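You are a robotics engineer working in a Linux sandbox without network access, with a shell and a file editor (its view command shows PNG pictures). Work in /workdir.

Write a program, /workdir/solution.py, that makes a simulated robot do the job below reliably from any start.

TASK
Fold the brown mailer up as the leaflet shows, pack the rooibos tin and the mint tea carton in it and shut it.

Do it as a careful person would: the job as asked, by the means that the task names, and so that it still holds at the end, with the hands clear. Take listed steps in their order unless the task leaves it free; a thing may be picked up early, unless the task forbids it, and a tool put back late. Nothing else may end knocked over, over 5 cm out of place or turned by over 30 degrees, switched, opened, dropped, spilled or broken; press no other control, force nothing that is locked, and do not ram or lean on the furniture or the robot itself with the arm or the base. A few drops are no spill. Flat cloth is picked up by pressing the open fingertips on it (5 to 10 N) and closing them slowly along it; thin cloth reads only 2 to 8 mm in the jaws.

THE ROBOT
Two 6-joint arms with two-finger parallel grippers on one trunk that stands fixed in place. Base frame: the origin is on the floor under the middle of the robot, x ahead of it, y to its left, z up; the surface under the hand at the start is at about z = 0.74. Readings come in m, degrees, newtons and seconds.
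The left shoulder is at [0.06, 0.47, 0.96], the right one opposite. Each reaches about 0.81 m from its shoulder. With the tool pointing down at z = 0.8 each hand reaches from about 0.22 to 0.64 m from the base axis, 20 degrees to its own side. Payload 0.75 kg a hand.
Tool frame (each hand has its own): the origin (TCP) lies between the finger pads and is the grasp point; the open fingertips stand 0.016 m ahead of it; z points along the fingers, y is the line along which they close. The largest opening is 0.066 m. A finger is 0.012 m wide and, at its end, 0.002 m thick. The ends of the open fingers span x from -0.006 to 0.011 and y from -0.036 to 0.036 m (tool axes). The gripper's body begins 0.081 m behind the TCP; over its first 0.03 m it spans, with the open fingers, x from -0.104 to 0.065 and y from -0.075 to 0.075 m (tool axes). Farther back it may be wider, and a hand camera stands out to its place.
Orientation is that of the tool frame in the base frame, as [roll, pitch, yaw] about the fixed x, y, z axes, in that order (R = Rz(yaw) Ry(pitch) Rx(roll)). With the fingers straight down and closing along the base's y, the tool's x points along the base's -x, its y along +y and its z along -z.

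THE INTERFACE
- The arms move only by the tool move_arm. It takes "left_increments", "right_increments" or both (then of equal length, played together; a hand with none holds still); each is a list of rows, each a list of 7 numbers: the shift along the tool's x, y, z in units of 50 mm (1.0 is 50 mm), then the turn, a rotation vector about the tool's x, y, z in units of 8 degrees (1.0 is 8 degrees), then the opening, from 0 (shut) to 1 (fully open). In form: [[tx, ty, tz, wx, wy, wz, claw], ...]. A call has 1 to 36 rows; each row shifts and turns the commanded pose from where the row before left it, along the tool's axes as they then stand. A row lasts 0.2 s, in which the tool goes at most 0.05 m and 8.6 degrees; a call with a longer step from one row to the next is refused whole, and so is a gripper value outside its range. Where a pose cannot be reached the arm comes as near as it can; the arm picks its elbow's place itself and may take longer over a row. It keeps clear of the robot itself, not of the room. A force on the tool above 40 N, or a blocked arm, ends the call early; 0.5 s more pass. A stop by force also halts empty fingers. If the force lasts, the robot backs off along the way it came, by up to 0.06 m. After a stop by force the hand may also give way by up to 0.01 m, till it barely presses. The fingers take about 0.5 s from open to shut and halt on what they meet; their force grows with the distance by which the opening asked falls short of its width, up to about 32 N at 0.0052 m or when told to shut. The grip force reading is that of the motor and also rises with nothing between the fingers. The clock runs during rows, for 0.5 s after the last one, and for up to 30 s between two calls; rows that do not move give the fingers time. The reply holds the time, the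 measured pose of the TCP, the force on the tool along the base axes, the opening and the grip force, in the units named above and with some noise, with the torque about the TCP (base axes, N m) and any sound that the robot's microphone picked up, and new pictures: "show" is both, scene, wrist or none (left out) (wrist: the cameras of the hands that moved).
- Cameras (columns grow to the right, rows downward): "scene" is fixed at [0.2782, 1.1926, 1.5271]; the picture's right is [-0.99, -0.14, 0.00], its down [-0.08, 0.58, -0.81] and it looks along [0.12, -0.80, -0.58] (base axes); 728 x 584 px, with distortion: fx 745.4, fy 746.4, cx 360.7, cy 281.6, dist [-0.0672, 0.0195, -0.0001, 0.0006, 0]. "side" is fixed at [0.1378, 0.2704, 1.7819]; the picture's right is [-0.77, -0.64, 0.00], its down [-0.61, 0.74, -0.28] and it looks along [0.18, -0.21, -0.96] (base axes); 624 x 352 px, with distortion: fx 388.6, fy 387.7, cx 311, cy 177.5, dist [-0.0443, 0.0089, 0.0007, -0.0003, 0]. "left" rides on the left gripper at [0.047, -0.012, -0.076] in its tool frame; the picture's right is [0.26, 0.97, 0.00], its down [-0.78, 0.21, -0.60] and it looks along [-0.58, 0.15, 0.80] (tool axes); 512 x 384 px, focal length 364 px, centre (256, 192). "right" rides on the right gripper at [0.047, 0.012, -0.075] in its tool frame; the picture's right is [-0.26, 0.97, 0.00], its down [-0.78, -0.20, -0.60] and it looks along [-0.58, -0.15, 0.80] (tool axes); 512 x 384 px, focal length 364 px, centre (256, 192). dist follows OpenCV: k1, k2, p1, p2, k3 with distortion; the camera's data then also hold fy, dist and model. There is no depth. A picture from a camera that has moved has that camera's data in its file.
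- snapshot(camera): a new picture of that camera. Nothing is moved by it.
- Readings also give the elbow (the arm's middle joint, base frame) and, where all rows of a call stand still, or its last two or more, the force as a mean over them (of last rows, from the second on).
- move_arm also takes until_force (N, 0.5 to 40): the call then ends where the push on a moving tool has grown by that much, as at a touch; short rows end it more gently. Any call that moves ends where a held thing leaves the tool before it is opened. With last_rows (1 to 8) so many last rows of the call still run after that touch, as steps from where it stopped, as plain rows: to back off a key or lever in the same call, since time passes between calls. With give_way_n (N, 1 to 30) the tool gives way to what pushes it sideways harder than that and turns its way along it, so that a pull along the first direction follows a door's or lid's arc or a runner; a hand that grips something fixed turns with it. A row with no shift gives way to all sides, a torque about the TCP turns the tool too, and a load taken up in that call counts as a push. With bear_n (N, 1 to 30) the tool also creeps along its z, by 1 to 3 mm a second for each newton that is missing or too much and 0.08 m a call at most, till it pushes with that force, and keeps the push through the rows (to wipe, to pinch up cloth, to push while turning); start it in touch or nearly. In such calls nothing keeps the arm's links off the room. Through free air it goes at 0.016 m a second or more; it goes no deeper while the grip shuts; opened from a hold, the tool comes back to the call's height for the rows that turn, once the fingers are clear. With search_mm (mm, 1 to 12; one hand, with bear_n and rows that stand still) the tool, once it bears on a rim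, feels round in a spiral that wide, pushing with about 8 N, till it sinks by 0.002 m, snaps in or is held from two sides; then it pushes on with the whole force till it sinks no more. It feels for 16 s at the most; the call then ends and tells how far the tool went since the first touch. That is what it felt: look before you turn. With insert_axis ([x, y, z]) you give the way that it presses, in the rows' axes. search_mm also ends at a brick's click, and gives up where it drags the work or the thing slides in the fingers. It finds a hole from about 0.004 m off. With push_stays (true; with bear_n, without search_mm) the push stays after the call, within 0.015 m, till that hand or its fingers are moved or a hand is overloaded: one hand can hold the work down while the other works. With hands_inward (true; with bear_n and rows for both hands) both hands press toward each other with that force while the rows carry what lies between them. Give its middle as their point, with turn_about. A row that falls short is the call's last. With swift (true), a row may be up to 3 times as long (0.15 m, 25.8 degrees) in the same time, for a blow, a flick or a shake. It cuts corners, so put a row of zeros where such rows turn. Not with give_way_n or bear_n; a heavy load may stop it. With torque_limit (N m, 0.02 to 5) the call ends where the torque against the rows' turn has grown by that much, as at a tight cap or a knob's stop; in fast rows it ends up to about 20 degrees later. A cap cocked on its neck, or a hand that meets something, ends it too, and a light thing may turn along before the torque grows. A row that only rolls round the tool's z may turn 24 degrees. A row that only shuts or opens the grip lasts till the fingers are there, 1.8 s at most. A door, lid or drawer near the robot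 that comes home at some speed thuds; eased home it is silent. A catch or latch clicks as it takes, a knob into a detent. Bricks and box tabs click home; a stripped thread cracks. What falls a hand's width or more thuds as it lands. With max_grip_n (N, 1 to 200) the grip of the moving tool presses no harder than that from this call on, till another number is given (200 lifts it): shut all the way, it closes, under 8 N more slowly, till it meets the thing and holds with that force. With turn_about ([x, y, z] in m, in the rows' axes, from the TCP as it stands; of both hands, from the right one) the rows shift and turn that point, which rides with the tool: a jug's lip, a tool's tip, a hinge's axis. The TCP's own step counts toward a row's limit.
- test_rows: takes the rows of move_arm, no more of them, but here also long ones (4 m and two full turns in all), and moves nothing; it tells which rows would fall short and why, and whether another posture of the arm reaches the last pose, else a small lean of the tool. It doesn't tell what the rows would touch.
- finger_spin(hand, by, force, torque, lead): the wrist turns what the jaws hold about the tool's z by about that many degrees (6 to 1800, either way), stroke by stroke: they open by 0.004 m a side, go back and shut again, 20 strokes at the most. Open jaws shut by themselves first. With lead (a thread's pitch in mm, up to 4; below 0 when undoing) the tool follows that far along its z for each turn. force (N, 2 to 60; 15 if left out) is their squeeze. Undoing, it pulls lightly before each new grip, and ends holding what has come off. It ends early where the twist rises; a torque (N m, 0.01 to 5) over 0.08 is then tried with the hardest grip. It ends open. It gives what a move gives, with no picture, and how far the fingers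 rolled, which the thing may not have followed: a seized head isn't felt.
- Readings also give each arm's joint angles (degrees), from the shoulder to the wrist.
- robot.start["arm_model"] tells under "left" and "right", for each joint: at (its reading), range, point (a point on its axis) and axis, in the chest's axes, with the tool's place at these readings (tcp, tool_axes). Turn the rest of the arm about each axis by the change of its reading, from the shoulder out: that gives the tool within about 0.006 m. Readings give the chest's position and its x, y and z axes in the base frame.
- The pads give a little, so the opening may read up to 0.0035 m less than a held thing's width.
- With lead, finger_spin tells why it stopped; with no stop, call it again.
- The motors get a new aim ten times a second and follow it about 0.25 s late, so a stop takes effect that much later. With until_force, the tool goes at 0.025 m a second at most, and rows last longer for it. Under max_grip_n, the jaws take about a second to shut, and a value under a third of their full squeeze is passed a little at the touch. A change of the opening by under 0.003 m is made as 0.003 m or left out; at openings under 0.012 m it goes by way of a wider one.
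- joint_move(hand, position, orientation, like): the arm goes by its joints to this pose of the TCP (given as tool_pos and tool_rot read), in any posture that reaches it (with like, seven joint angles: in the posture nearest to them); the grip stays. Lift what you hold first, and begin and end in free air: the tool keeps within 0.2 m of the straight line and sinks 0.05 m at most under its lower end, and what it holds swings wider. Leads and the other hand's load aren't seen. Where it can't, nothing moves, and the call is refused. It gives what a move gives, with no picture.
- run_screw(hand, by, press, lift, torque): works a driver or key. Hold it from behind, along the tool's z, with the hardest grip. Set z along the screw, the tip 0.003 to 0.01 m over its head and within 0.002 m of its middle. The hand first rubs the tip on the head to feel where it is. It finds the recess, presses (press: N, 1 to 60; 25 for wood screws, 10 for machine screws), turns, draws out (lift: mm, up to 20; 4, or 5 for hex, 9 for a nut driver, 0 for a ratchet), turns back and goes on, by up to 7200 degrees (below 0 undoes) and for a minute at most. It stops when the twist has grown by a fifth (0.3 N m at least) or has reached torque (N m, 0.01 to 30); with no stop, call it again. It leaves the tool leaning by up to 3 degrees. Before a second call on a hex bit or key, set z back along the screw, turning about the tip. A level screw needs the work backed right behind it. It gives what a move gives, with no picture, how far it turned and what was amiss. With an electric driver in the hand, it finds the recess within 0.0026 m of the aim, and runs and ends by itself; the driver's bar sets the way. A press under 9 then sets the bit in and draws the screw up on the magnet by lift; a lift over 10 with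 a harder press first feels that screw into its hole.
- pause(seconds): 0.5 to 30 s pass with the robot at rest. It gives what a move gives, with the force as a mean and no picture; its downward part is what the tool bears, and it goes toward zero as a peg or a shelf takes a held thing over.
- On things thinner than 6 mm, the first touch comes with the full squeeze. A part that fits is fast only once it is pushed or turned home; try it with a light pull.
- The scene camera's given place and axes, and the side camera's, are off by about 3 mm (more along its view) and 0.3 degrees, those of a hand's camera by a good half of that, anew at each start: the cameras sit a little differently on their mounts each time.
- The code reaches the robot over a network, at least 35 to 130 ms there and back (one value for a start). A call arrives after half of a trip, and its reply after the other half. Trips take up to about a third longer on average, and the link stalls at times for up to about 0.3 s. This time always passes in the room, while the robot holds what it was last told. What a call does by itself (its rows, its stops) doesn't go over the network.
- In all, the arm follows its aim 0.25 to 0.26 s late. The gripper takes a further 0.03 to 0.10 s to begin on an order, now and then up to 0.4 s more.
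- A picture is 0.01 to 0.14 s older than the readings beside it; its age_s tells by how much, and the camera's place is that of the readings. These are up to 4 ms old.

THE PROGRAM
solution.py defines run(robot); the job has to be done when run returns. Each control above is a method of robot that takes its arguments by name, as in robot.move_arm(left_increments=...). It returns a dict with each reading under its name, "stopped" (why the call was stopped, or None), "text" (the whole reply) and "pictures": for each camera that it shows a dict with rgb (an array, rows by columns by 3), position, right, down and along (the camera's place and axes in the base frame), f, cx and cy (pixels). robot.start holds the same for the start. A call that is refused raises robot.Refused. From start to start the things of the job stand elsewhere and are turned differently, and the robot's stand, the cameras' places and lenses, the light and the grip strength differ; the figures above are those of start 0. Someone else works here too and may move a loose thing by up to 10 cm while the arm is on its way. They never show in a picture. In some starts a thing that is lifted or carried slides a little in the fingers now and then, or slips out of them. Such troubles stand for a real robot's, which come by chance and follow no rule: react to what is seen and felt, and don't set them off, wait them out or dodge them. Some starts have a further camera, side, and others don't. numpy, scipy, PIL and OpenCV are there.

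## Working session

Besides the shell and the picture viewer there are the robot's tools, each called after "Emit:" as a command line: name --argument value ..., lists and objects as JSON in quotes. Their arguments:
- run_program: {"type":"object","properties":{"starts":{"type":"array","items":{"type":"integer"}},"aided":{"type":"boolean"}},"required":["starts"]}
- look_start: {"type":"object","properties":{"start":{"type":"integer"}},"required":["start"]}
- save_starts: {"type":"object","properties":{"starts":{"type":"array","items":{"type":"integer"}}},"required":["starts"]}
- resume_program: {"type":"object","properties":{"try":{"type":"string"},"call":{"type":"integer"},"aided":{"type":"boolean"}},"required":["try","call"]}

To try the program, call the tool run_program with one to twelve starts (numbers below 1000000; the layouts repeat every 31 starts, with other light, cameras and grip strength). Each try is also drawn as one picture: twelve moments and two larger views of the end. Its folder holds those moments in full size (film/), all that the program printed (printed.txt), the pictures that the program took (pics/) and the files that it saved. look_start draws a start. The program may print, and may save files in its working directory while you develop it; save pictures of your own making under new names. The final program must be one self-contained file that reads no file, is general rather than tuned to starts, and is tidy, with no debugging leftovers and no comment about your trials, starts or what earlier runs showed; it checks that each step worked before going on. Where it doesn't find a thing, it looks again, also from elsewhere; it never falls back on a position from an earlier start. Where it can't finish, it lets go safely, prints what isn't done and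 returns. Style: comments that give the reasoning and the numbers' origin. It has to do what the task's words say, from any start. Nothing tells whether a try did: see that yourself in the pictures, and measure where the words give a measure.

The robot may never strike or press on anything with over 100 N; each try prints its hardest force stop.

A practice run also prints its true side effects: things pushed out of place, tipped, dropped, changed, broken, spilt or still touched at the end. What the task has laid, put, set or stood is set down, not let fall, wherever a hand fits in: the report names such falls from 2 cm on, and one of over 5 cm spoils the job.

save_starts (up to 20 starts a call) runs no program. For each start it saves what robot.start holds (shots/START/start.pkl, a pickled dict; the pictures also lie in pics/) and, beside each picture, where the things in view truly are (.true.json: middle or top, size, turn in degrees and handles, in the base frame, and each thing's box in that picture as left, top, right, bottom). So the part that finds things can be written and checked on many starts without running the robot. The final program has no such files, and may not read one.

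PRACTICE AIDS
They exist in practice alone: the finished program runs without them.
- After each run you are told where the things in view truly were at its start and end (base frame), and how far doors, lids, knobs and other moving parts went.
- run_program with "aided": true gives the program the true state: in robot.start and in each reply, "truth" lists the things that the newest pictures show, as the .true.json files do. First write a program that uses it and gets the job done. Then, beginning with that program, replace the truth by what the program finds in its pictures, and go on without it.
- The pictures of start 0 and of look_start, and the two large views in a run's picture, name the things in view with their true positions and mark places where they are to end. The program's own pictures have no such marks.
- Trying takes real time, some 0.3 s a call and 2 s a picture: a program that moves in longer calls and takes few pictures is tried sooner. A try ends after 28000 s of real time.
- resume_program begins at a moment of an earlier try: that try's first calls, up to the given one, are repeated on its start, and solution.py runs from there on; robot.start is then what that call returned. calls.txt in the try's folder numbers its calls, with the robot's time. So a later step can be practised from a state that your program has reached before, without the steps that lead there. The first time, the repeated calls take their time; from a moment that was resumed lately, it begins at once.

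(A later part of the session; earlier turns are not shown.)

```bash
cd /workdir; cat src/3_card.py src/4_sight.py
```

```text
# ---------------------------------------------------------------------------------------------------
# The mailer. Its frame has the origin under the middle of its floor, X toward the lid and Y to the left.
# ---------------------------------------------------------------------------------------------------

THICK = 0.0028
# Distances of the creases and free edges from the origin in the flat blank, measured in pictures of it.
WALL, FRONT_EDGE, LID, TUCK = 0.0565, 0.119, 0.1195, 0.2292       # along X
EAR, WING, WING_EDGE = 0.095, 0.087, 0.1413                       # along Y
OUTER, TOP, INNER, INNER_EDGE = 0.0983, 0.1614, 0.1681, 0.2286    # along Y


def make_panels():
    """For each panel: its parent, a point on its crease, the crease's axis, and its outline (mm)."""
    def arc(x, y, radius, first, last):
        return [(x + radius * c, y + radius * s) for c, s in map(cs, np.linspace(first, last, 5))]

    def whole(half):
        return half + [(x, -y) for x, y in half[::-1]]

    panels = {'base': (None, None, None, whole([(-56.5, 98.3), (56.5, 98.3)])),
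              'front': ('base', -WALL * X, Y, whole(arc(-119, 0, 10, 0, 90) + [(-119, 95), (-56.5, 95)])),
              'back': ('base', WALL * X, -Y, whole([(56.5, 95), (119.5, 95)])),
              'lid': ('back', LID * X, -Y, whole([(119.5, 88), (229.2, 88)])),
              'tuck': ('lid', TUCK * X, -Y, whole([(229.2, 83.3)] + arc(268, 65.3, 18, 90, 0)))}
    ear = [(59, 95), (59, 142.7), (63, 146.6), (101, 146.6), (115.6, 120.5), (117.5, 95)]
    wing = [(121.7, 88), (126, 101), (137.5, 115.7), (152.5, 130), (168.7, 141.3), (204.5, 141.3), (223, 88)]
    inner = [(53.1, 168.1), (51, 228.6), (40, 228.6), (38, 231.6), (21, 231.6), (19, 228.6)]
    for side in SIDES:
        for name, parent, crease, outline in (
                ('front ear', 'front', EAR, [(-x, y) for x, y in ear]),
                ('back ear', 'back', EAR, ear),
                ('wing', 'lid', WING, wing),
                ('outer', 'base', OUTER, [(-57.5, 98.3), (-57.5, 161.4), (57.5, 161.4), (57.5, 98.3)]),
                ('top', side + ' outer', TOP, [(-53.3, 161.4), (-53.1, 168.1), (53.1, 168.1), (53.3, 161.4)]),
                ('inner', side + ' top', INNER, [(-x, y) for x, y in inner] + inner[::-1])):
            k = sign(side)
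            panels[f'{side} {name}'] = (parent, k * crease * Y, k * X, [(x, k * y) for x, y in outline])
    return panels


PANELS = make_panels()
HINGES = list(PANELS)[1:]
OUTLINES = {name: np.c_[np.array(p[3]) / 1e3, np.zeros(len(p[3]))] for name, p in PANELS.items()}
# The four slots in the floor that take the inner walls' tabs (mm).
SLOTS = [[(x * 18, y * 89.5), (x * 41, y * 89.5), (x * 41, y * 93.5), (x * 18, y * 93.5)]
         for x in (1, -1) for y in (1, -1)]


def fold(radians):
    """Each panel's pose: it takes points of the flat blank (z = 0 in mid-card) to the mailer's frame."""
    poses = {'base': pose(THICK / 2 * Z)}
    for name, angle in zip(HINGES, radians):
        parent, point, axis, _ = PANELS[name]
        R = rodrigues(axis * angle)
        poses[name] = poses[parent] @ pose(point - R @ point, R)
    return poses


def panel(name, **angles):
    """The pose of one panel (the left one of a pair) when the named hinges stand at these angles."""
    poses = fold(np.radians([angles.get(hinge.replace('left ', ''), 0) for hinge in HINGES]))
    return poses.get(name, poses.get('left ' + name))


def make_edges():
    """Points 4 mm apart along the cut edges and creases: panel, hinge (-1: none), point, tangent, outward."""
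    rows = []
    for k, (name, (parent, _, _, outline)) in enumerate(PANELS.items()):
        for hole, polygon in [(False, outline)] + [(True, slot) for slot in SLOTS if name == 'base']:
            corners = np.array(polygon, float)
            sense = np.sign(cv2.contourArea(np.float32(corners), True)) * (-1 if hole else 1)
            for a, b in zip(corners, np.roll(corners, -1, 0)):
                length = np.linalg.norm(b - a)
                if length < 3.5:
                    continue
                along, n = (b - a) / length, max(1, int(length / 4))
                out = np.array([along[1], -along[0]]) * sense
                for p in a + (np.arange(n)[:, None] + 0.5) / n * (b - a):
                    beyond = [other for other in PANELS if other != name and cv2.pointPolygonTest(
                        np.float32(PANELS[other][3]), tuple(map(float, p + 0.7 * out)), False) >= 0]
                    if not beyond:
                        hinge = -1
                    elif parent == beyond[0] or PANELS[beyond[0]][0] == name:
                        hinge = HINGES.index(name if parent == beyond[0] else beyond[0])
                    else:
                        continue
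                    rows.append((k, hinge, *p / 1e3, 0, *along, 0, *out, 0))
    return np.array(rows)


def lineage(name):
    return [] if name == 'base' else [name] + lineage(PANELS[name][0])


def half_planes(outline):
    p = cv2.convexHull(np.float32(outline[:, :2]))[:, 0].astype(float)
    along = np.roll(p, -1, 0) - p
    normals = np.c_[along[:, 1], -along[:, 0]] / np.linalg.norm(along, axis=1)[:, None]
    return normals, (normals * p).sum(1)


EDGES = make_edges()
CARRIES = np.array([[hinge in lineage(name) for hinge in HINGES] for name in PANELS])
HALF_PLANES = {name: half_planes(outline) for name, outline in OUTLINES.items()}


def beyond_outline(name, points):
    """How far points in a panel's plane lie outside it (negative: inside)."""
    normals, offsets = HALF_PLANES[name]
    return (points[:, :2] @ normals.T - offsets).max(1)


def distance_to_card(poses, points):
    distances = []
    for name, T in poses.items():
        p = apply(inv(T), points)
        distances.append(np.hypot(np.maximum(beyond_outline(name, p), 0), p[:, 2]))
    return np.min(distances, 0)


def first_hit(poses, eye, points, own):
    """How far along the ray from the eye to each point (1: at the point) it first meets another panel."""
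    first = np.full(len(points), np.inf)
    for k, (name, T) in enumerate(poses.items()):
        start = apply(inv(T), eye)
        ray = apply(inv(T), points) - start
        t = (np.sign(start[2]) * THICK / 2 - start[2]) / np.where(abs(ray[:, 2]) < 1e-9, 1e-9, ray[:, 2])
        hit = (t > 0) & (t < first) & (own != k) & (beyond_outline(name, start + t[:, None] * ray) < 0.0005)
        first[hit] = t[hit]
    return first


# ---------------------------------------------------------------------------------------------------
# Sight
# ---------------------------------------------------------------------------------------------------

# Length and width of the two things to pack, and their common height, measured in pictures of them.
GOODS = {'rooibos tin': (0.080, 0.050), 'mint tea carton': (0.086, 0.046)}
GOODS_HEIGHT = 0.018
# The hand cameras' places on the tools, from the robot's description.
MOUNTS = {side: pose([0.0471, -0.0124 * sign(side), -0.0752],
                     frame([-0.5768, 0.1528 * sign(side), 0.8025], x=np.array([0.256 * sign(side), 0.9667, 0])))
          for side in SIDES}
# Three edges of the open +y finger that its camera sees, and three points that bound the finger's root.
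FINGER_EDGES = np.array([[(-1.7, 33, 16.4), (7.8, 33, 16.4)], [(-1.7, 33, 16.4), (-18.2, 37.5, -30)],
                         [(7.8, 36.3, 16.4), (17.4, 55.6, -30)]]) / 1e3
FINGER_ROOT = np.array([(23, 38, -55), (-27, 40, -55), (23, 66, -55)]) / 1e3
# Maps of the table have cells of 5 mm and cover all that the arms can reach.
CELL, MAP_CORNER = 0.005, np.array([-0.15, -0.75])
MAP = np.stack(np.meshgrid(np.arange(220), np.arange(300), indexing='ij'), -1) * CELL + MAP_CORNER


def lens(picture, points):
    """Pixels (as array indices) of points given in the camera's own frame."""
    z = np.maximum(points[..., 2], 1e-3)
    x, y = points[..., 0] / z, points[..., 1] / z
    if 'dist' in picture:
        k1, k2, p1, p2, k3 = picture['dist']
        r = np.minimum(x * x + y * y, 2)
        gain = 1 + k1 * r + k2 * r ** 2 + k3 * r ** 3
        x, y = (x * gain + 2 * p1 * x * y + p2 * (r + 2 * x * x), y * gain + p1 * (r + 2 * y * y) + 2 * p2 * x * y)
    return np.stack([x * picture['f'] + picture['cx'], y * picture.get('fy', picture['f']) + picture['cy']], -1) - 0.5


def sample(image, pixels):
    return map_coordinates(image, [pixels[..., 1], pixels[..., 0]], order=1, cval=np.nan)


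def paint(image, corners):
    cv2.fillPoly(image, [np.int32(corners * 8)], 1, cv2.LINE_8, 3)


def goods_corners(name):
    length, width = GOODS[name]
    return (np.array(list(np.ndindex(2, 2, 2))) - [0.5, 0.5, 0]) * [length, width, GOODS_HEIGHT]


def normals_of(tangents):
    return np.c_[tangents[:, 1], -tangents[:, 0]] / (np.linalg.norm(tangents, axis=1)[:, None] + 1e-12)


class View:
    """A picture, the readings it was taken at, and what each of its pixels shows.

    Colours are log(red / green) and log(blue / green) less those of the green table, which takes out
    both shade and the camera's cast. The card then lies near (0.3, -0.17), the tin near (0.8, -0.05)
    and the carton near (-0.35, -0.37).
    """

    def __init__(self, name, picture, tints, q=None, width=None):
        self.name, self.picture, self.q, self.width = name, picture, q, width
        logs = np.log(cv2.GaussianBlur(picture['rgb'].astype(np.float32), (0, 0), 0.7) + 4)
        self.light, self.red = logs[..., 1], logs[..., 0] - logs[..., 1]
        colour = cv2.GaussianBlur(np.dstack([self.red, logs[..., 2] - logs[..., 1]]), (0, 0), 1.0)
        r, b = colour.transpose(2, 0, 1)
        greenish = (abs(r + 0.17) < 0.15) & (abs(r + b + 0.29) < 0.11) & (self.light > np.log(70))
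        if name not in tints and greenish.mean() > 0.03:
            tints[name] = np.median(colour[greenish], 0)
        r, b = (colour - tints.get(name, (-0.14, -0.12))).transpose(2, 0, 1)
        self.card = (r > 0.19) & (r < 0.6) & (b < -0.08) & (b > -0.6) & (self.light > np.log(30))
        self.table = (abs(r) < 0.085) & (abs(b) < 0.07) & (self.light > np.log(40))
        self.goods = {'rooibos tin': (r > 0.4) & (b > -0.22 * r), 'mint tea carton': (r < -0.12) & (b < -0.13)}
        self.fingers = self.find_fingers()
        self.label = np.float32(self.card * 1.0 - self.table) * ~self.fingers
        self.small = cv2.resize(self.label, None, fx=1 / 4, fy=1 / 4, interpolation=cv2.INTER_AREA)

    def find_fingers(self):
        """Where a hand camera's own fingers are, with a margin of 8 pixels."""
        mask = np.zeros(self.light.shape, np.uint8)
        if self.name in SIDES:
            finger = np.vstack([FINGER_EDGES.reshape(-1, 3), FINGER_ROOT]) - (OPEN - self.width) / 2 * Y
            for k in (1, -1):
                hull = cv2.convexHull(np.int32(lens(self.picture, apply(inv(MOUNTS[self.name]), finger * [1, k, 1]))))
                cv2.fillPoly(mask, [hull], 1)
                cv2.polylines(mask, [hull], True, 1, 16)
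        return mask > 0

    def find_edges(self, pixels, normals, reach):
        """How far along each normal an evenly lit face of card ends, and whether it does within reach."""
        d = np.arange(-reach - 4, reach + 2.1, 0.5)
        line = pixels[:, None] + d[None, :, None] * normals[:, None]
        aside = 1.5 * normals_of(normals)[:, None]
        light, red, card = ((sample(image, line - aside) + sample(image, line) + sample(image, line + aside)) / 3
                            for image in (self.light, self.red, np.float32(self.card)))
        i = np.arange(8, len(d) - 4)
        even = np.exp(-((light[:, i - 8] - light[:, i - 4]) / 0.12) ** 2)
        contrast = abs(light[:, i - 2] - light[:, i + 2]) + 2 * np.maximum(red[:, i - 2] - red[:, i + 2], 0)
        strength = np.nan_to_num(contrast * card[:, i - 6] * even)
        slope = np.nan_to_num(np.hypot(light[:, i - 1] - light[:, i + 1], red[:, i - 1] - red[:, i + 1]))
        peak = np.zeros(slope.shape, bool)
        peak[:, 1:-1] = (slope[:, 1:-1] >= slope[:, :-2]) & (slope[:, 1:-1] > slope[:, 2:])
        row, best = np.arange(len(pixels)), (np.minimum(strength, 0.4) * peak * np.exp(-0.5 * (d[i] / reach) ** 2)).argmax(1)
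        found = peak[row, best] & (strength[row, best] > 0.09)
        best = np.clip(best, 1, len(i) - 2)
        a, b, c = (slope[row, best + k] for k in (-1, 0, 1))
        return d[i][best] + 0.25 * np.clip((a - c) / (a - 2 * b + c - 1e-9), -2, 2), found


class World:
    """A Kalman filter over the arms' joint offsets, the cameras' mounts, and the mailer's pose and hinges.

    The hands lie some degrees from where they are read. Nearly all of that is a constant offset of each
    joint, which views of the blank from a few postures fix to within a millimetre at the fingertips.
    """
    OFFSETS = {'left': slice(0, 6), 'right': slice(12, 18)}
    CAMERAS = {'left': slice(6, 12), 'right': slice(18, 24), 'scene': slice(24, 30), 'side': slice(30, 36)}
    MAILER, ANGLES, SIZE = slice(36, 39), slice(39, 55), 55

    def __init__(self, start):
        self.chain = {side: Chain(start['arm_model'][side], start['chest position']) for side in SIDES}
        # The first doubts are the errors that the robot's description gives.
        arm = [*np.radians([1.5, 1.5, 1.5, 3, 3, 3]), 0.0012, 0.0012, 0.002, 0.003, 0.003, 0.003]
        fixed = [0.003, 0.003, 0.006, 0.006, 0.006, 0.006]
        self.x = np.zeros(self.SIZE)
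        self.P = np.diag(np.square(arm * 2 + fixed * 2 + [0.1, 0.1, 0.5] + [1e-4] * len(HINGES)))

    def mailer(self, x=None):
        x, y, yaw = (self.x if x is None else x)[self.MAILER]
        return on_table(x, y, np.degrees(yaw))

    def panels(self, x=None):
        x = self.x if x is None else x
        mailer = self.mailer(x)
        return {name: mailer @ T for name, T in fold(x[self.ANGLES]).items()}

    def slot(self, hinge):
        return self.ANGLES.start + HINGES.index(hinge)

    def angle(self, hinge):
        return np.degrees(self.x[self.slot(hinge)])

    def reset(self, i, value, doubt):
        self.P[i, :] = self.P[:, i] = 0
        self.x[i], self.P[i, i] = value, doubt ** 2

    def expect(self, angles, doubt=5):
        for hinge, angle in angles.items():
            self.reset(self.slot(hinge), np.radians(angle), np.radians(doubt))

    def expect_mailer(self, T, doubt):
        """Set the mailer's pose; it turns by about 7 radians for each metre that it is shifted by mishap."""
        values = *T[:2, 3], np.arctan2(T[1, 0], T[0, 0])
        for i, value, scale in zip(range(self.MAILER.start, self.MAILER.stop), values, (1, 1, 7)):
            self.reset(i, value, doubt * scale)

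    def camera(self, view, x=None):
        x = self.x if x is None else x
        if view.name in SIDES:
            T = self.chain[view.name].fk(view.q + x[self.OFFSETS[view.name]]) @ MOUNTS[view.name]
        else:
            T = pose(view.picture['position'], frame(view.picture['along'], x=np.array(view.picture['right'])))
        return nudged(T, x[self.CAMERAS[view.name]])

    # Coarse fit: the model's silhouette against the pixels of card and of table, at a quarter of the size.

    def silhouettes(self, views, x):
        panels = self.panels(x)
        for view in views:
            mask, to_camera = np.zeros(view.small.shape, np.uint8), inv(self.camera(view, x))
            for name, T in panels.items():
                points = apply(to_camera @ T, OUTLINES[name])
                if points[:, 2].max() > 0.02:
                    points[:, 2] = np.maximum(points[:, 2], 0.02)
                    paint(mask, (lens(view.picture, points) + 0.5) / 4 - 0.5)
            yield view, mask

    def cover(self, views, x):
        return sum((mask * view.small).sum() for view, mask in self.silhouettes(views, x))

    def mismatch(self, views, x):
        """The share of the model that lies on bare table, plus that of a band round it that shows card."""
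        counts = np.zeros(4)
        for view, mask in self.silhouettes(views, x):
            core = cv2.erode(mask, np.ones((3, 3), np.uint8)) > 0
            band = cv2.dilate(mask, np.ones((11, 11), np.uint8)) > cv2.dilate(mask, np.ones((3, 3), np.uint8))
            counts += [(view.small[core] < -0.5).sum(), (view.small[core] > 0.5).sum(),
                       (view.small[band] > 0.5).sum(), (view.small[band] < -0.5).sum()]
        if counts[1] < 100:
            return 1.0
        return counts[0] / counts[:2].sum() + counts[2] / max(counts[2:].sum(), 1)

    def search(self, views, x, rounds=8, n=100):
        """Cross-entropy search for the best cover, along those doubts that move the outline visibly."""
        root = np.linalg.cholesky(self.P + 1e-14 * np.eye(self.SIZE))
        J = np.vstack([self.jacobian(view, x, *self.edges(view, x, hide=False)) for view in views]) @ root
        if not len(J):
            return x
        _, pixels, directions = np.linalg.svd(J / np.sqrt(len(J)), full_matrices=False)
        basis = root @ directions[:max(1, (pixels > 1.5).sum())].T
        score = lambda y: self.cover(views, x + basis @ y) - 8 * y @ y
        rng, mean, spread = np.random.default_rng(0), np.zeros(basis.shape[1]), 1.5 * np.eye(basis.shape[1])
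        best = mean
        for _ in range(rounds):
            top = np.array(sorted(rng.multivariate_normal(mean, spread, n), key=score)[-n // 8:])
            move = top.mean(0) - mean
            spread = 0.35 * spread + 0.65 * np.atleast_2d(np.cov(top.T, bias=True)) + 0.3 * np.outer(move, move)
            mean = mean + move
            best = max(best, top[-1], mean, key=score)
        return x + basis @ best

    def scan(self, views, x, hinges):
        """Try each hinge over its whole range; it leaves its expected angle only for a clearly better cover."""
        x = x.copy()
        for hinge in hinges:
            i = self.slot(hinge)

            def score(angle):
                x[i] = angle
                return self.cover(views, x) - 25 * min(abs(angle - self.x[i]) / np.radians(15), 1)
            x[i] = max([self.x[i], *np.radians(np.arange(0, 121, 4))], key=score)
        return x

    # Fine fit: the model's edges against the edges in the pictures.

    def edges(self, view, x, hide=True):
        """The edge points that the view should show: place, panel, pixel and outward normal in the picture."""
        camera, panels = self.camera(view, x), self.panels(x)
        to_camera, eye = inv(camera), camera[:3, 3]
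        owner, hinge = EDGES[:, :2].T.astype(int)
        poses = np.array(list(panels.values()))[owner]
        points, along, out = (np.einsum('nij,nj->ni', poses[:, :3, :3], EDGES[:, i:i + 3]) for i in (2, 5, 8))
        points += poses[:, :3, 3]
        facing = (poses[:, :3, 2] * (eye - points)).sum(1) / np.linalg.norm(eye - points, axis=1)
        points += poses[:, :3, 2] * (np.sign(facing) * THICK / 2)[:, None]
        local = apply(to_camera, points)
        pixels = lens(view.picture, local)
        # A face seen at under 10 degrees is too thin, and a crease shows only from 35 degrees on.
        shown = ((local[:, 2] > 0.03) & (pixels > 4).all(1) & (pixels < np.subtract(view.light.shape[::-1], 5)).all(1)
                 & (abs(facing) > 0.17) & ((hinge < 0) | (abs(x[self.ANGLES][hinge]) > 0.6)))
        shown[shown] &= ~view.fingers[tuple(pixels[shown, ::-1].astype(int).T)]
        if hide:
            shown[shown] &= first_hit(panels, eye, points[shown], owner[shown]) > 1 - 0.0015 / local[shown, 2]
        points, pixels = points[shown], pixels[shown]
        along, out = (lens(view.picture, apply(to_camera, points + 1e-4 * v[shown])) - pixels for v in (along, out))
        normals = normals_of(along)
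        return points, owner[shown], pixels, normals * np.sign((out * normals).sum(1))[:, None]

    def jacobian(self, view, x, points, owner, pixels, normals):
        """By how many pixels each edge point moves along its normal for a change of each unknown."""
        camera, J = self.camera(view, x), np.zeros((len(points), self.SIZE))
        local = apply(inv(camera), points)
        gain = np.stack([((lens(view.picture, local + 1e-6 * e) - pixels) * normals).sum(1) / 1e-6
                         for e in np.eye(3)], 1) @ camera[:3, :3].T
        about = lambda axis, point: (np.cross(axis, points - point) * gain).sum(1)
        J[:, self.CAMERAS[view.name]] = -np.column_stack(
            [gain @ camera[:3, :3], *(about(axis, camera[:3, 3]) for axis in camera[:3, :3].T)])
        if view.name in SIDES:
            _, joints, axes = self.chain[view.name].place(view.q + x[self.OFFSETS[view.name]])
            J[:, self.OFFSETS[view.name]] = -np.column_stack(list(map(about, axes, joints)))
        J[:, self.MAILER] = np.c_[gain[:, :2], about(Z, self.mailer(x)[:3, 3])]
        panels = self.panels(x)
        for i, hinge in enumerate(HINGES):
            T, (_, point, axis, _) = panels[hinge], PANELS[hinge]
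            J[:, self.slot(hinge)] = about(T[:3, :3] @ axis, apply(T, point)) * CARRIES[owner, i]
        return J

    def refine(self, views, start, prior):
        """Iterated robust Kalman update. Returns how many edge points fit, the state and its covariance.

        Each picture gets a pose error of its own (0.4 mm, 0.07 degrees), so that none is trusted too far.
        """
        n, extra = self.SIZE, np.zeros(6 * len(views))
        z, z0 = np.r_[start, extra], np.r_[prior, extra]
        known = np.diag(np.r_[np.zeros(n), np.tile([0.0004] * 3 + [0.0012] * 3, len(views)) ** -2.0])
        known[:n, :n] = np.linalg.inv(self.P)
        for reach in (12, 7, 4, 3):
            rows, errors = [], []
            for i, view in enumerate(views):
                points, owner, pixels, normals = self.edges(view, z[:n])
                J = np.zeros((len(points), len(z)))
                J[:, :n] = self.jacobian(view, z[:n], points, owner, pixels, normals)
                J[:, n + 6 * i:n + 6 * i + 6] = J[:, self.CAMERAS[view.name]]
                error, found = view.find_edges(pixels + normals * (J[:, n:] @ z[n:])[:, None], normals, reach)
                rows.append(J[found])
                errors.append(error[found])
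            J, error, change, scale = np.vstack(rows), np.concatenate(errors), np.zeros(len(z)), reach / 3.5
            for _ in range(10):
                weight = (1 + ((error - J @ change) / scale) ** 2) ** -2 / max(scale, 1.2) ** 2
                information = known + J.T @ (J * weight[:, None])
                change = np.linalg.solve(information, J.T @ (weight * error) - known @ (z - z0))
            z += change
        return (abs(error - J @ change) < 1.3).sum(), z[:n], np.linalg.inv(information)[:n, :n]

    def look(self, views, hinges=(), rounds=8):
        """Fit the state to the views, if it can be made to match them. The hinges named may be anywhere."""
        fits = []
        for searching in (False, True):
            start = self.scan(views, self.x, hinges)
            if searching:
                start = self.scan(views, self.search(views, start, rounds), hinges)
            prior = self.x.copy()
            for hinge in hinges:
                prior[self.slot(hinge)] = start[self.slot(hinge)]
            count, x, P = self.refine(views, start, prior)
            fits.append((count * (1 - 3 * self.mismatch(views, x)), x, P))
        merit, x, P = max(fits, key=lambda fit: fit[0])
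        good = merit > 20 and self.mismatch(views, x) < 0.1
        if good:
            self.x, self.P = x, P
        return good

    def fit_mount(self, view):
        """The fingers' edges are fixed to the tool, so they show how its camera sits on it."""
        lines = FINGER_EDGES - (OPEN - view.width) / 2 * Y
        lines = np.concatenate([lines, lines * [1, -1, 1]])
        along = np.repeat(lines[:, 1] - lines[:, 0], 8, 0)
        points = np.repeat(lines[:, 0], 8, 0) + np.tile(np.linspace(0.15, 0.8, 8), 6)[:, None] * along
        inside = np.repeat([[0.001, 0.041, -0.005], [0.001, -0.041, -0.005]], 24, 0)
        project = lambda mount, p: lens(view.picture, apply(inv(nudged(MOUNTS[view.name], mount)), p))
        i, grey, change = self.CAMERAS[view.name], np.exp(view.light), np.zeros(self.SIZE)
        for reach in (14, 5):
            mount = (self.x + change)[i]
            pixels = project(mount, points)
            normals = normals_of(project(mount, points + 1e-3 * along) - pixels)
            normals *= np.sign(((pixels - project(mount, inside)) * normals).sum(1))[:, None]
            d = np.arange(-reach, reach, 0.25)
            grey_at = lambda k: sample(grey, pixels[:, None] + (d + k)[None, :, None] * normals[:, None])
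            rise = np.nan_to_num(grey_at(0.7) - grey_at(-0.7)) * (grey_at(-3) < 90)  # the fingers are dark
            found = rise.max(1) > 8
            J = np.zeros((found.sum(), self.SIZE))
            J[:, i] = np.stack([((project(mount + 1e-6 * e, points) - pixels) * normals).sum(1) / 1e-6
                                for e in np.eye(6)], 1)[found]
            error, weight = d[rise.argmax(1)][found] + J @ change, np.ones(len(J))
            for _ in range(6):
                P = np.linalg.inv(np.linalg.inv(self.P) + J.T @ (J * weight[:, None]) / 4)
                change = P @ (J.T @ (weight * error)) / 4
                weight = (1 + ((error - J @ change) / 1.5) ** 2) ** -2
        self.x, self.P = self.x + change, P

    # Searches over the whole table.

    def plan(self, view, image):
        """An image of the view's size, laid out as a map of the table."""
        local = apply(inv(self.camera(view)), np.dstack([MAP, np.full(MAP.shape[:2], TABLE + THICK / 2)]))
        pixels = np.float32(np.where(local[..., 2:] > 0.03, lens(view.picture, local), -9))
        return cv2.remap(np.float32(image), pixels[..., 0], pixels[..., 1], cv2.INTER_LINEAR)

    def find_blank(self, views):
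        """Match the flat blank's outline, with a rim of table 30 mm wide, at every place and turn."""
        seen, matches = np.float32(sum(self.plan(view, view.label) for view in views).clip(-1, 1)), []
        for yaw in range(-90, 91, 3):
            shape = np.zeros((131, 131), np.uint8)
            for outline in OUTLINES.values():
                paint(shape, (outline @ turn(Z, yaw).T / CELL + 65)[:, 1::-1])
            template = np.float32(2.0 * shape - cv2.dilate(shape, np.ones((13, 13), np.uint8)))
            _, match, _, (j, i) = cv2.minMaxLoc(cv2.matchTemplate(seen, template, cv2.TM_CCORR))
            matches.append((match, *MAP[i + 65, j + 65], yaw))
        self.expect_mailer(on_table(*max(matches)[1:]), 0.012)

    def find_goods(self, view, name, floor=TABLE):
        """The best fit of a thing lying at that height to a patch of its colour: (overlap, pose).

        The hull of the patch takes in the pale label. The overlap is 1 for a perfect fit.
        """
        camera, (height, width) = self.camera(view), view.light.shape
        border = np.float32([(0, 0), (width - 1, 0), (width - 1, height - 1), (0, height - 1)])
        mask = cv2.morphologyEx(np.uint8(view.goods[name]), cv2.MORPH_CLOSE, np.ones((5, 5), np.uint8))
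        patches = sorted(cv2.findContours(mask, cv2.RETR_EXTERNAL, cv2.CHAIN_APPROX_SIMPLE)[0], key=cv2.contourArea)
        lying = lambda v: pose([v[0] / 1e3, v[1] / 1e3, floor], turn(Z, v[2]))
        best = 0.0, None
        for patch in patches[-4:]:
            hull = np.float32(cv2.convexHull(patch))

            def misfit(v):
                outline = cv2.convexHull(np.float32(lens(view.picture, apply(inv(camera) @ lying(v), goods_corners(name)))))
                both = cv2.intersectConvexConvex(outline, hull)[0]
                return -both / (cv2.intersectConvexConvex(outline, border)[0] + cv2.contourArea(hull) - both)
            if cv2.contourArea(hull) < 40:
                continue
            centre = (hull[:, 0].mean(0) - [view.picture['cx'], view.picture['cy']]) / view.picture['f']
            ray = camera[:3, :3] @ [*centre, 1]
            place = camera[:3, 3] + ray * (floor + GOODS_HEIGHT / 2 - camera[2, 3]) / ray[2]
            if ray[2] > -0.1 or not (0.1 < place[0] < 0.75 and abs(place[1]) < 0.7):
                continue
            for guess in sorted(([*place[:2] * 1e3, yaw] for yaw in range(0, 180, 15)), key=misfit)[:2]:
                simplex = np.vstack([guess, guess + np.diag([10, 10, 12])])
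                fit = minimize(misfit, guess, method='Nelder-Mead', options={'initial_simplex': simplex, 'xatol': 0.2})
                best = max(best, (-fit.fun, lying(fit.x)), key=lambda b: b[0])
        return best
```

```bash
cd /workdir; cat dev/ctl.py dev/base.py dev/devrun.py dev/mv.py dev/card.py
```

```text
NONE=np.zeros(3); TIP=np.array([.003,0,.0164]); STIFF=np.degrees([2.8,4.6,4.0,1.4,.9,.3])
def lead(chain,q,way):
    """Degrees by which a joint's aim must lead it, going up (+1), down (-1) or standing (0)."""
    _,_,P=chain.fk(q,True); r=np.hypot(*(P[[2,4]]-P[1])[:,:2].T); load=(r[0]*.85+r[1]*1.25)*9.81-6.9
    up=np.array([.17,.75-.15*load,.45,.15,.1,.15]); down=np.array([-.17,-1.58-.25*load,-.48,-.22,-.38,-.12])
    return np.radians((up+down)/2+way*(up-down)/2)
class Arm:
    def __init__(s,name,start,world):
        s.name,s.chain,s.world=name,world.chain[name],world; s.read(start)
        s.cmd=read_pose(start,name); s.q=s.qm.copy(); s.way=np.zeros(6); s.trim=np.zeros(6); s.push=NONE; s.grip=round(s.width/.066,2)
    def read(s,r):
        s.qm=s.chain.ik(read_pose(r,s.name),read_q(r,s.name)); s.width=r[s.name+'_gripper_width']; s.force=np.array(r[s.name+'_contact_force']); s.moment=np.array(r[s.name+'_moment'])
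    @property
    def off(s): return s.world.x[s.world.OFF[s.name]]
    @property
    def now(s): return s.chain.fk(s.qm+s.off)
    @property
    def aim(s): return s.chain.fk(s.q+s.off)
    def last(s,rows): return rows[-1] if rows else (s.q,s.grip,s.push)
    def line(s,targets,grip=None,v=.025,turn=6,after=None,push=None):
        """Rows (joint angles, opening, force to exert) along straight lines through the given true poses."""
        out=list(after or []); q,g,F=s.last(out); g=g if grip is None else grip; A=s.chain.fk(q+s.off); q=q+s.off
        targets=targets if isinstance(targets,list) else [targets]
        for B,G in zip(targets,np.broadcast_to(F if push is None else push,(len(targets),3))):
            d,a=gap(A,B); n=max(1,int(np.ceil(max(d/v,a/turn,np.linalg.norm(G-F)/5)-1e-6)))
            for k in range(n):
                T=between(A,B,(k+1)/n); q=s.chain.ik(T,q)
                if gap(s.chain.fk(q),T)[0]>2e-4 or s.chain.room(q-s.off)<2: raise Failed(f'{s.name} hand cannot reach {T[:3,3].round(3)} {np.degrees(q).round()}')
                out.append((q-s.off,g,F+(G-F)*(k+1)/n))
            A,F=B,G
        return out
    def swing(s,T,grip=None,v=.04,after=None):
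        """Rows to a pose, by even turns of the joints; slower toward the end so that the arm does not overrun."""
        out=list(after or []); q0,g,_=s.last(out); g=g if grip is None else grip
        q1=s.chain.posture(T)-s.off
        if gap(s.chain.fk(q1+s.off),T)[0]>2e-4 or s.chain.room(q1)<2: raise Failed(f'{s.name} hand cannot reach {T[:3,3].round(3)} {np.degrees(q1).round()}')
        F=[s.chain.fk(q0+(q1-q0)*t) for t in np.linspace(0,1,9)]; n=int(np.ceil(8*max(max(d/v,a/7) for d,a in map(gap,F,F[1:]))))
        steps=np.cumsum([.5]+[1]*max(n-1,0)+[.5,.2]); return out+[(q0+(q1-q0)*t/steps[-1],g,NONE) for t in steps]
    def stay(s,n=1,grip=None,after=None):
        out=list(after or []); q,g,F=s.last(out); return out+[(q,g if grip is None else grip,F)]*n
    def poses(s,rows):
        """The poses to command so that the joints, held back by their friction and their load, pass through the rows."""
        out=[]; there=(s.q if s.push.any() else s.qm).copy(); A=s.cmd
        for q,g,F in rows:
            T,J,_=s.chain.fk(q,True); load,more=(J.T@np.r_[f,np.cross(T[:3,:3]@TIP,f)]/STIFF for f in (F,F-s.push))
            move=abs(q-there)>np.radians(.08); way=np.where(move,np.sign(q-there),np.where(abs(more)>np.radians(.08),np.sign(more),s.way))
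            s.trim[way!=s.way]=0; s.way=way; there[move]=q[move]
            B=s.chain.fk(q+lead(s.chain,q,s.way)+s.trim+load); d,a=gap(A,B); n=int(np.ceil(max(d/.049,a/7.9,1e-9)))
            out.append([(between(A,B,(k+1)/n),g) for k in range(n)]); A=B; s.q,s.grip,s.push=q,g,F
        return out
class Bot:
    def __init__(s,robot):
        s.robot=robot; s.r=robot.start; s.n=0; s.log=[]
        if STATE:
            s.__dict__.update(pickle.loads(STATE)); s.W=World({h:Chain(ARM[h]) for h in SIDES}); s.W.__dict__.update(s.w)
            s.arm={h:Arm(h,s.r,s.W) for h in SIDES}
            for h in SIDES: s.arm[h].__dict__.update(s.a[h])
        else:
            s.W=World({h:Chain(robot.start['arm_model'][h]) for h in SIDES}); s.arm={h:Arm(h,s.r,s.W) for h in SIDES}
        s.left,s.right=s.arm['left'],s.arm['right']
    def took(s,r,tag,hands=()):
        s.r=r; s.n+=1
        for a in s.arm.values(): a.read(r)
        B=inv(s.W.box())
        for h in hands:
            a=s.arm[h]; M=B@a.now; C=B@a.aim
            print(f"#{s.n} {tag} {h[0]}",*(M[:3,3]*1e3).round().astype(int),'e',*((M[:3,3]-C[:3,3])*1e3).round().astype(int),'F',*a.force.round().astype(int),f'w{a.width*1e3:.0f}',(r['stopped'] or '')[:60],end='| ')
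        odd={k:v for k,v in r.items() if not k.startswith(('left_','right_','chest')) and k not in ('clock','text','pictures','truth','stopped') and 'allow a turn' not in k}
        if odd: print('  ODD',odd)
        if r.get('truth') and r['pictures']: print(angles(r))
        elif hands: print()
        s.log.append(dict(tag=tag,r=r,n=s.n)); s.note()
    def note(s):
        if not s.log: return
        s.log[-1]['state']=pickle.dumps(dict(w={k:v for k,v in s.W.__dict__.items() if k!='chain'},a={h:{k:v for k,v in a.__dict__.items() if k not in ('chain','world')} for h,a in s.arm.items()},n=s.n,**{k:v for k,v in s.__dict__.items() if k.startswith('m_')}))
    def run(s,left=None,right=None,tag='',**kw):
        plans={h:list(p) for h,p in (('left',left),('right',right)) if p}; n=max(map(len,plans.values()))
        s.check(plans,n,tag)
        P={h:s.arm[h].poses(p+[p[-1]]*(n-len(p))) for h,p in plans.items()}; flat={h:[] for h in P}
        for i in range(n):
            m=max(len(P[h][i]) for h in P)
            for h in P: flat[h]+=P[h][i]+[P[h][i][-1]]*(m-len(P[h][i]))
        n=len(next(iter(flat.values())))
        for i in range(0,n,36):
            args=dict(kw)
            if i+36<n: args.pop('show',None)
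            for h in P:
                a=s.arm[h]; args[h+'_increments']=rows=[]
                for B,g in flat[h][i:i+36]: rows.append(row(a.cmd,B,g)); a.cmd=B
            r=s.robot.move_arm(**args); s.took(r,tag,P if i+36>=n or r['stopped'] else ())
            if r['stopped'] and 'left the tool' in r['stopped']:
                for h in P: s.arm[h].cmd=read_pose(r,h)
                return r
            if r['stopped'] or any('out of reach' in k for k in r): raise Failed(f"stopped: {r['stopped']}")
        return r
    def check(s,plans,n,tag):
        worst={}
        for i in range(n):
            H=[]
            for h,a in s.arm.items():
                q,g,_=plans[h][min(i,len(plans[h])-1)] if h in plans else a.last([]); T=a.chain.fk(q+a.off); H+=[T,g*.066]
                p=apply(T,hand_points(g*.066,sign(h))); d=np.maximum(p[:,0]-.178,np.maximum(p[:,2]-.833,.783-p[:,2])).min()
                worst[h+' stand']=min(worst.get(h+' stand',1),d); worst[h+' table']=min(worst.get(h+' table',1),p[:len(BULK)*len(_CORNERS),2].min()-TABLE)
            worst['hands']=min(worst.get('hands',1),spacing(*H))
        for k,d in worst.items():
            if d<.008: print(f'   CLOSE {tag}: {k} {d*1e3:.0f}')
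            if d<-.002: raise Failed(f'{tag}: {k} would collide {s.W.x[36:39]}')
    def views(s,names=None):
        return [s.W.view(n,p,*((s.arm[n].qm,s.arm[n].width) if n in SIDES else ())) for n,p in s.r['pictures'].items() if names is None or n in names]
    def look(s,names=None,wide=False):
        out=[s.W.look([v],wide) for v in s.views(names)]; print('    look',out,(s.W.x[s.W.BOX]*[1e3,1e3,57.3]).round(1)); s.note(); return out
    def settle(s,hands,tol=.0012,n=3,**kw):
        for _ in range(n):
            P={}
            for h in hands:
                a=s.arm[h]
                if gap(a.now,a.aim)[0]>tol:
                    e=a.q-a.qm; a.trim+=.7*e*(np.sign(e)==a.way); P[h]=a.stay(1)
            if not P: break
            s.run(**P,tag='settle',**kw)
    def calibrate(s):
        W=s.W; V=s.views()
        for v in V:
            if v.name in SIDES: W.mount_from_fingers(v)
        F=[v for v in V if v.name not in SIDES]; W.find_blank(F)
        for v in F: W.look([v])
        for k,(p,az,deg,yaw) in enumerate(CAL):
            B=W.box(); P={h:s.arm[h].stay(2,after=s.arm[h].swing(B@sided(h,pose(p,tilt(az,deg,yaw))),1)) for h in SIDES}
            s.run(**P,show='wrist',tag='cal'); s.look(wide=k<2)
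CAL=[((-.04,.16,.2),0,0,-20),((.02,.17,.13),180,20,-10),((-.04,.14,.09),0,0,10),((.02,.2,.1),-90,20,-20),((-.01,.21,.13),0,0,-75),((.08,.18,.13),0,0,-125)]
import numpy as np, cv2, pickle, time
from scipy.spatial.transform import Rotation as Rot
np.set_printoptions(precision=4, suppress=True, linewidth=200)
SIDES=('left','right')
X,Y,Z=np.eye(3)
def pose(p,R=np.eye(3)):
    T=np.eye(4); T[:3,:3]=R; T[:3,3]=p; return T
def unit(v):
    v=np.asarray(v,float); return v/np.linalg.norm(v)
def frame(z,x=None,y=None):
    z=unit(z)
    if x is not None:
        x=unit(np.asarray(x,float)-z*np.dot(x,z)); y=np.cross(z,x)
    else:
        y=unit(np.asarray(y,float)-z*np.dot(y,z)); x=np.cross(y,z)
    return np.array([x,y,z]).T
def rv(axis,deg): return cv2.Rodrigues(unit(axis)*np.radians(deg))[0]
def rotvec(R): return Rot.from_matrix(R).as_rotvec()
DOWN=frame([0,0,-1],x=[-1,0,0])
def read_pose(r,s): return pose(r[s+'_tool_pos'],Rot.from_euler('xyz',r[s+'_tool_rot'],degrees=True).as_matrix())
def between(A,B,t):
    return pose(A[:3,3]*(1-t)+B[:3,3]*t,A[:3,:3]@cv2.Rodrigues(rotvec(A[:3,:3].T@B[:3,:3])*t)[0])
def gap(A,B):
    return np.linalg.norm(A[:3,3]-B[:3,3]),np.degrees(np.linalg.norm(rotvec(A[:3,:3].T@B[:3,:3])))
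def row(A,B,g):
    D=np.linalg.inv(A)@B
    return [*(D[:3,3]/0.05),*(np.degrees(rotvec(D[:3,:3]))/8),float(g)]
def at(p,R,tip): return pose(np.asarray(p,float)-R@np.asarray(tip,float),R)
def mirror(T):
    M=np.diag([1,-1,1.]); return pose(M@T[:3,3],M@T[:3,:3]@M)
def sided(h,T): return T if h=='left' else mirror(T)
def other(h): return 'right' if h=='left' else 'left'
def tilt(az,deg,yaw):
    """Fingers down, turned by yaw, then leant by deg so that they point toward azimuth az."""
    return rv([np.sin(np.radians(az)),-np.cos(np.radians(az)),0],deg)@rv(Z,yaw)@DOWN
def shifted(T,d): return pose(T[:3,3]+d,T[:3,:3])
class Failed(Exception): pass
def short(n): return ''.join(w[0] for w in n.replace('brown mailer ','').split())
TRUE={'front wall':'front','back wall':'back','lid':'lid','lid flap':'tuck','tuck flap':'tuck'}
for _s,_S in (('left','L'),('right','R')): TRUE.update({f'{_s} front ear':'fear'+_S,f'{_s} back ear':'bear'+_S,f'{_s} lid wing':'wing'+_S,f'{_s} outer wall':'outer'+_S,f'{_s} wall top':'top'+_S,f'{_s} inner wall':'inner'+_S})
def true_angles(r): return {TRUE.get(t['name'][13:],t['name']):t['now'] for t in r.get('truth',[]) if 'now' in t and t['name'].startswith('brown')}
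def angles(r):
    m={t['name']:t for t in r.get('truth',[])}.get('brown mailer')
    return (f"T {m['centre'][0]*1e3:.0f} {m['centre'][1]*1e3:.0f} {m['yaw']+90:.0f}{' TILT%d'%m['tilt'] if m['tilt'] else ''} " if m else 'T ')+' '.join(f"{k}={t:.0f}" for k,t in sorted(true_angles(r).items()) if abs(t)>1.5)
import sys, traceback
def run(robot):
    old=sys.stdout; sys.stdout=open('out.txt','w'); b=None
    try: b=Bot(robot); job(b)
    except Exception as e: print('EXC',repr(e)[:200],[f'{f.name}:{f.lineno}' for f in traceback.extract_tb(e.__traceback__)][1:6])
    finally:
        if b: pickle.dump(b.log,open('log.pkl','wb'))
        sys.stdout.close(); sys.stdout=old
TIP=np.array([.003,0,.0164])
def PAD(w=.066,k=1): return np.array([.003,k*w/2,.0164])
def cs(a): return np.cos(np.radians(a)),np.sin(np.radians(a))
def card(**deg):
    return fold(np.radians([deg.get(n,deg.get(n[:-1],0)) for n in FLAPS]))
def across(M,up,gam,eps):
    """Tool turn for the left end of a panel M: from outside along the panel (eps off its plane, to the inner side), slanted gam toward its top."""
    u,n=M[:3,0]*up,M[:3,2]; (cg,sg),(ce,se)=cs(gam),cs(eps)
    return frame(-(ce*(cg*M[:3,1]+sg*u)+se*n),y=-n*ce+se*M[:3,1])
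def raise_pose(a,y=.087):
    M=card(back=a)['back']; R=across(M,1,np.interp(a,[0,15,60],[0,0,22]),np.interp(a,[0,15,75],[40,40,12]))
    return at(apply(M,[.098,y,-.0014-(.095-y)*np.tan(np.radians(np.interp(a,[0,15,75],[34,34,6])))]),R,PAD())
def ear_grip(wall,a,w,gam,flip=False,r=.02,u=.04,back=0.,off=0.):
    """Left tool holding an ear by its faces, slanted gam toward the wall's top."""
    k=1 if wall=='back' else -1; n=wall[0]+'ear'; M=card(**{wall:a,n:w})[n+'L']; c,s=cs(gam)
    R=frame(-(c*M[:3,1]+s*k*M[:3,0]),y=M[:3,2]*(1 if flip else -1))
    return at(apply(M,[k*(.0565+u),.095+r,off]),R,TIP+[0,0,back])
THICK=0.0028
def _arc(cx,cy,r,a0,a1,n=5): return [(cx+r*np.cos(a),cy+r*np.sin(a)) for a in np.radians(np.linspace(a0,a1,n))]
def _sym(half): return half+[(x,-y) for x,y in half[::-1]]
def make_panels():
    P={}
    P['base']=(None,None,None,_sym([(-56.5,98.3),(56.5,98.3)]))
    P['front']=('base',(-56.5,0),(0,1),_sym(_arc(-119,0,10,0,90)+[(-119,95),(-56.5,95)]))
    P['back']=('base',(56.5,0),(0,-1),_sym([(56.5,95),(119.5,95)]))
    P['lid']=('back',(119.5,0),(0,-1),_sym([(119.5,88),(229.2,88)]))
    P['tuck']=('lid',(229.2,0),(0,-1),_sym([(229.2,83.3)]+_arc(268,65.3,18,90,0)))
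    for n,s in (('L',1),('R',-1)):
        m=lambda pts:[(x,s*y) for x,y in pts]
        ear=[(59,95),(59,142.7),(63,146.6),(101,146.6),(115.6,120.5),(117.5,95)]
        P['fear'+n]=('front',(0,95*s),(s,0),m([(-x,y) for x,y in ear]))
        P['bear'+n]=('back',(0,95*s),(s,0),m(ear))
        P['wing'+n]=('lid',(0,87*s),(s,0),m([(121.7,88),(126,101),(137.5,115.7),(152.5,130),(168.7,141.3),(204.5,141.3),(223,88)]))
        P['outer'+n]=('base',(0,98.3*s),(s,0),m([(-57.5,98.3),(-57.5,161.4),(57.5,161.4),(57.5,98.3)]))
        P['top'+n]=('outer'+n,(0,161.4*s),(s,0),m([(-53.3,161.4),(-53.1,168.1),(53.1,168.1),(53.3,161.4)]))
        P['inner'+n]=('top'+n,(0,168.1*s),(s,0),m([(-53.1,168.1),(-51,228.6),(-40,228.6),(-38,231.6),(-21,231.6),(-19,228.6),(19,228.6),(21,231.6),(38,231.6),(40,228.6),(51,228.6),(53.1,168.1)]))
    return P
PANELS=make_panels()
SLOTS=[[(x*18,s*89.5),(x*41,s*89.5),(x*41,s*93.5),(x*18,s*93.5)] for x in (1,-1) for s in (1,-1)]
```

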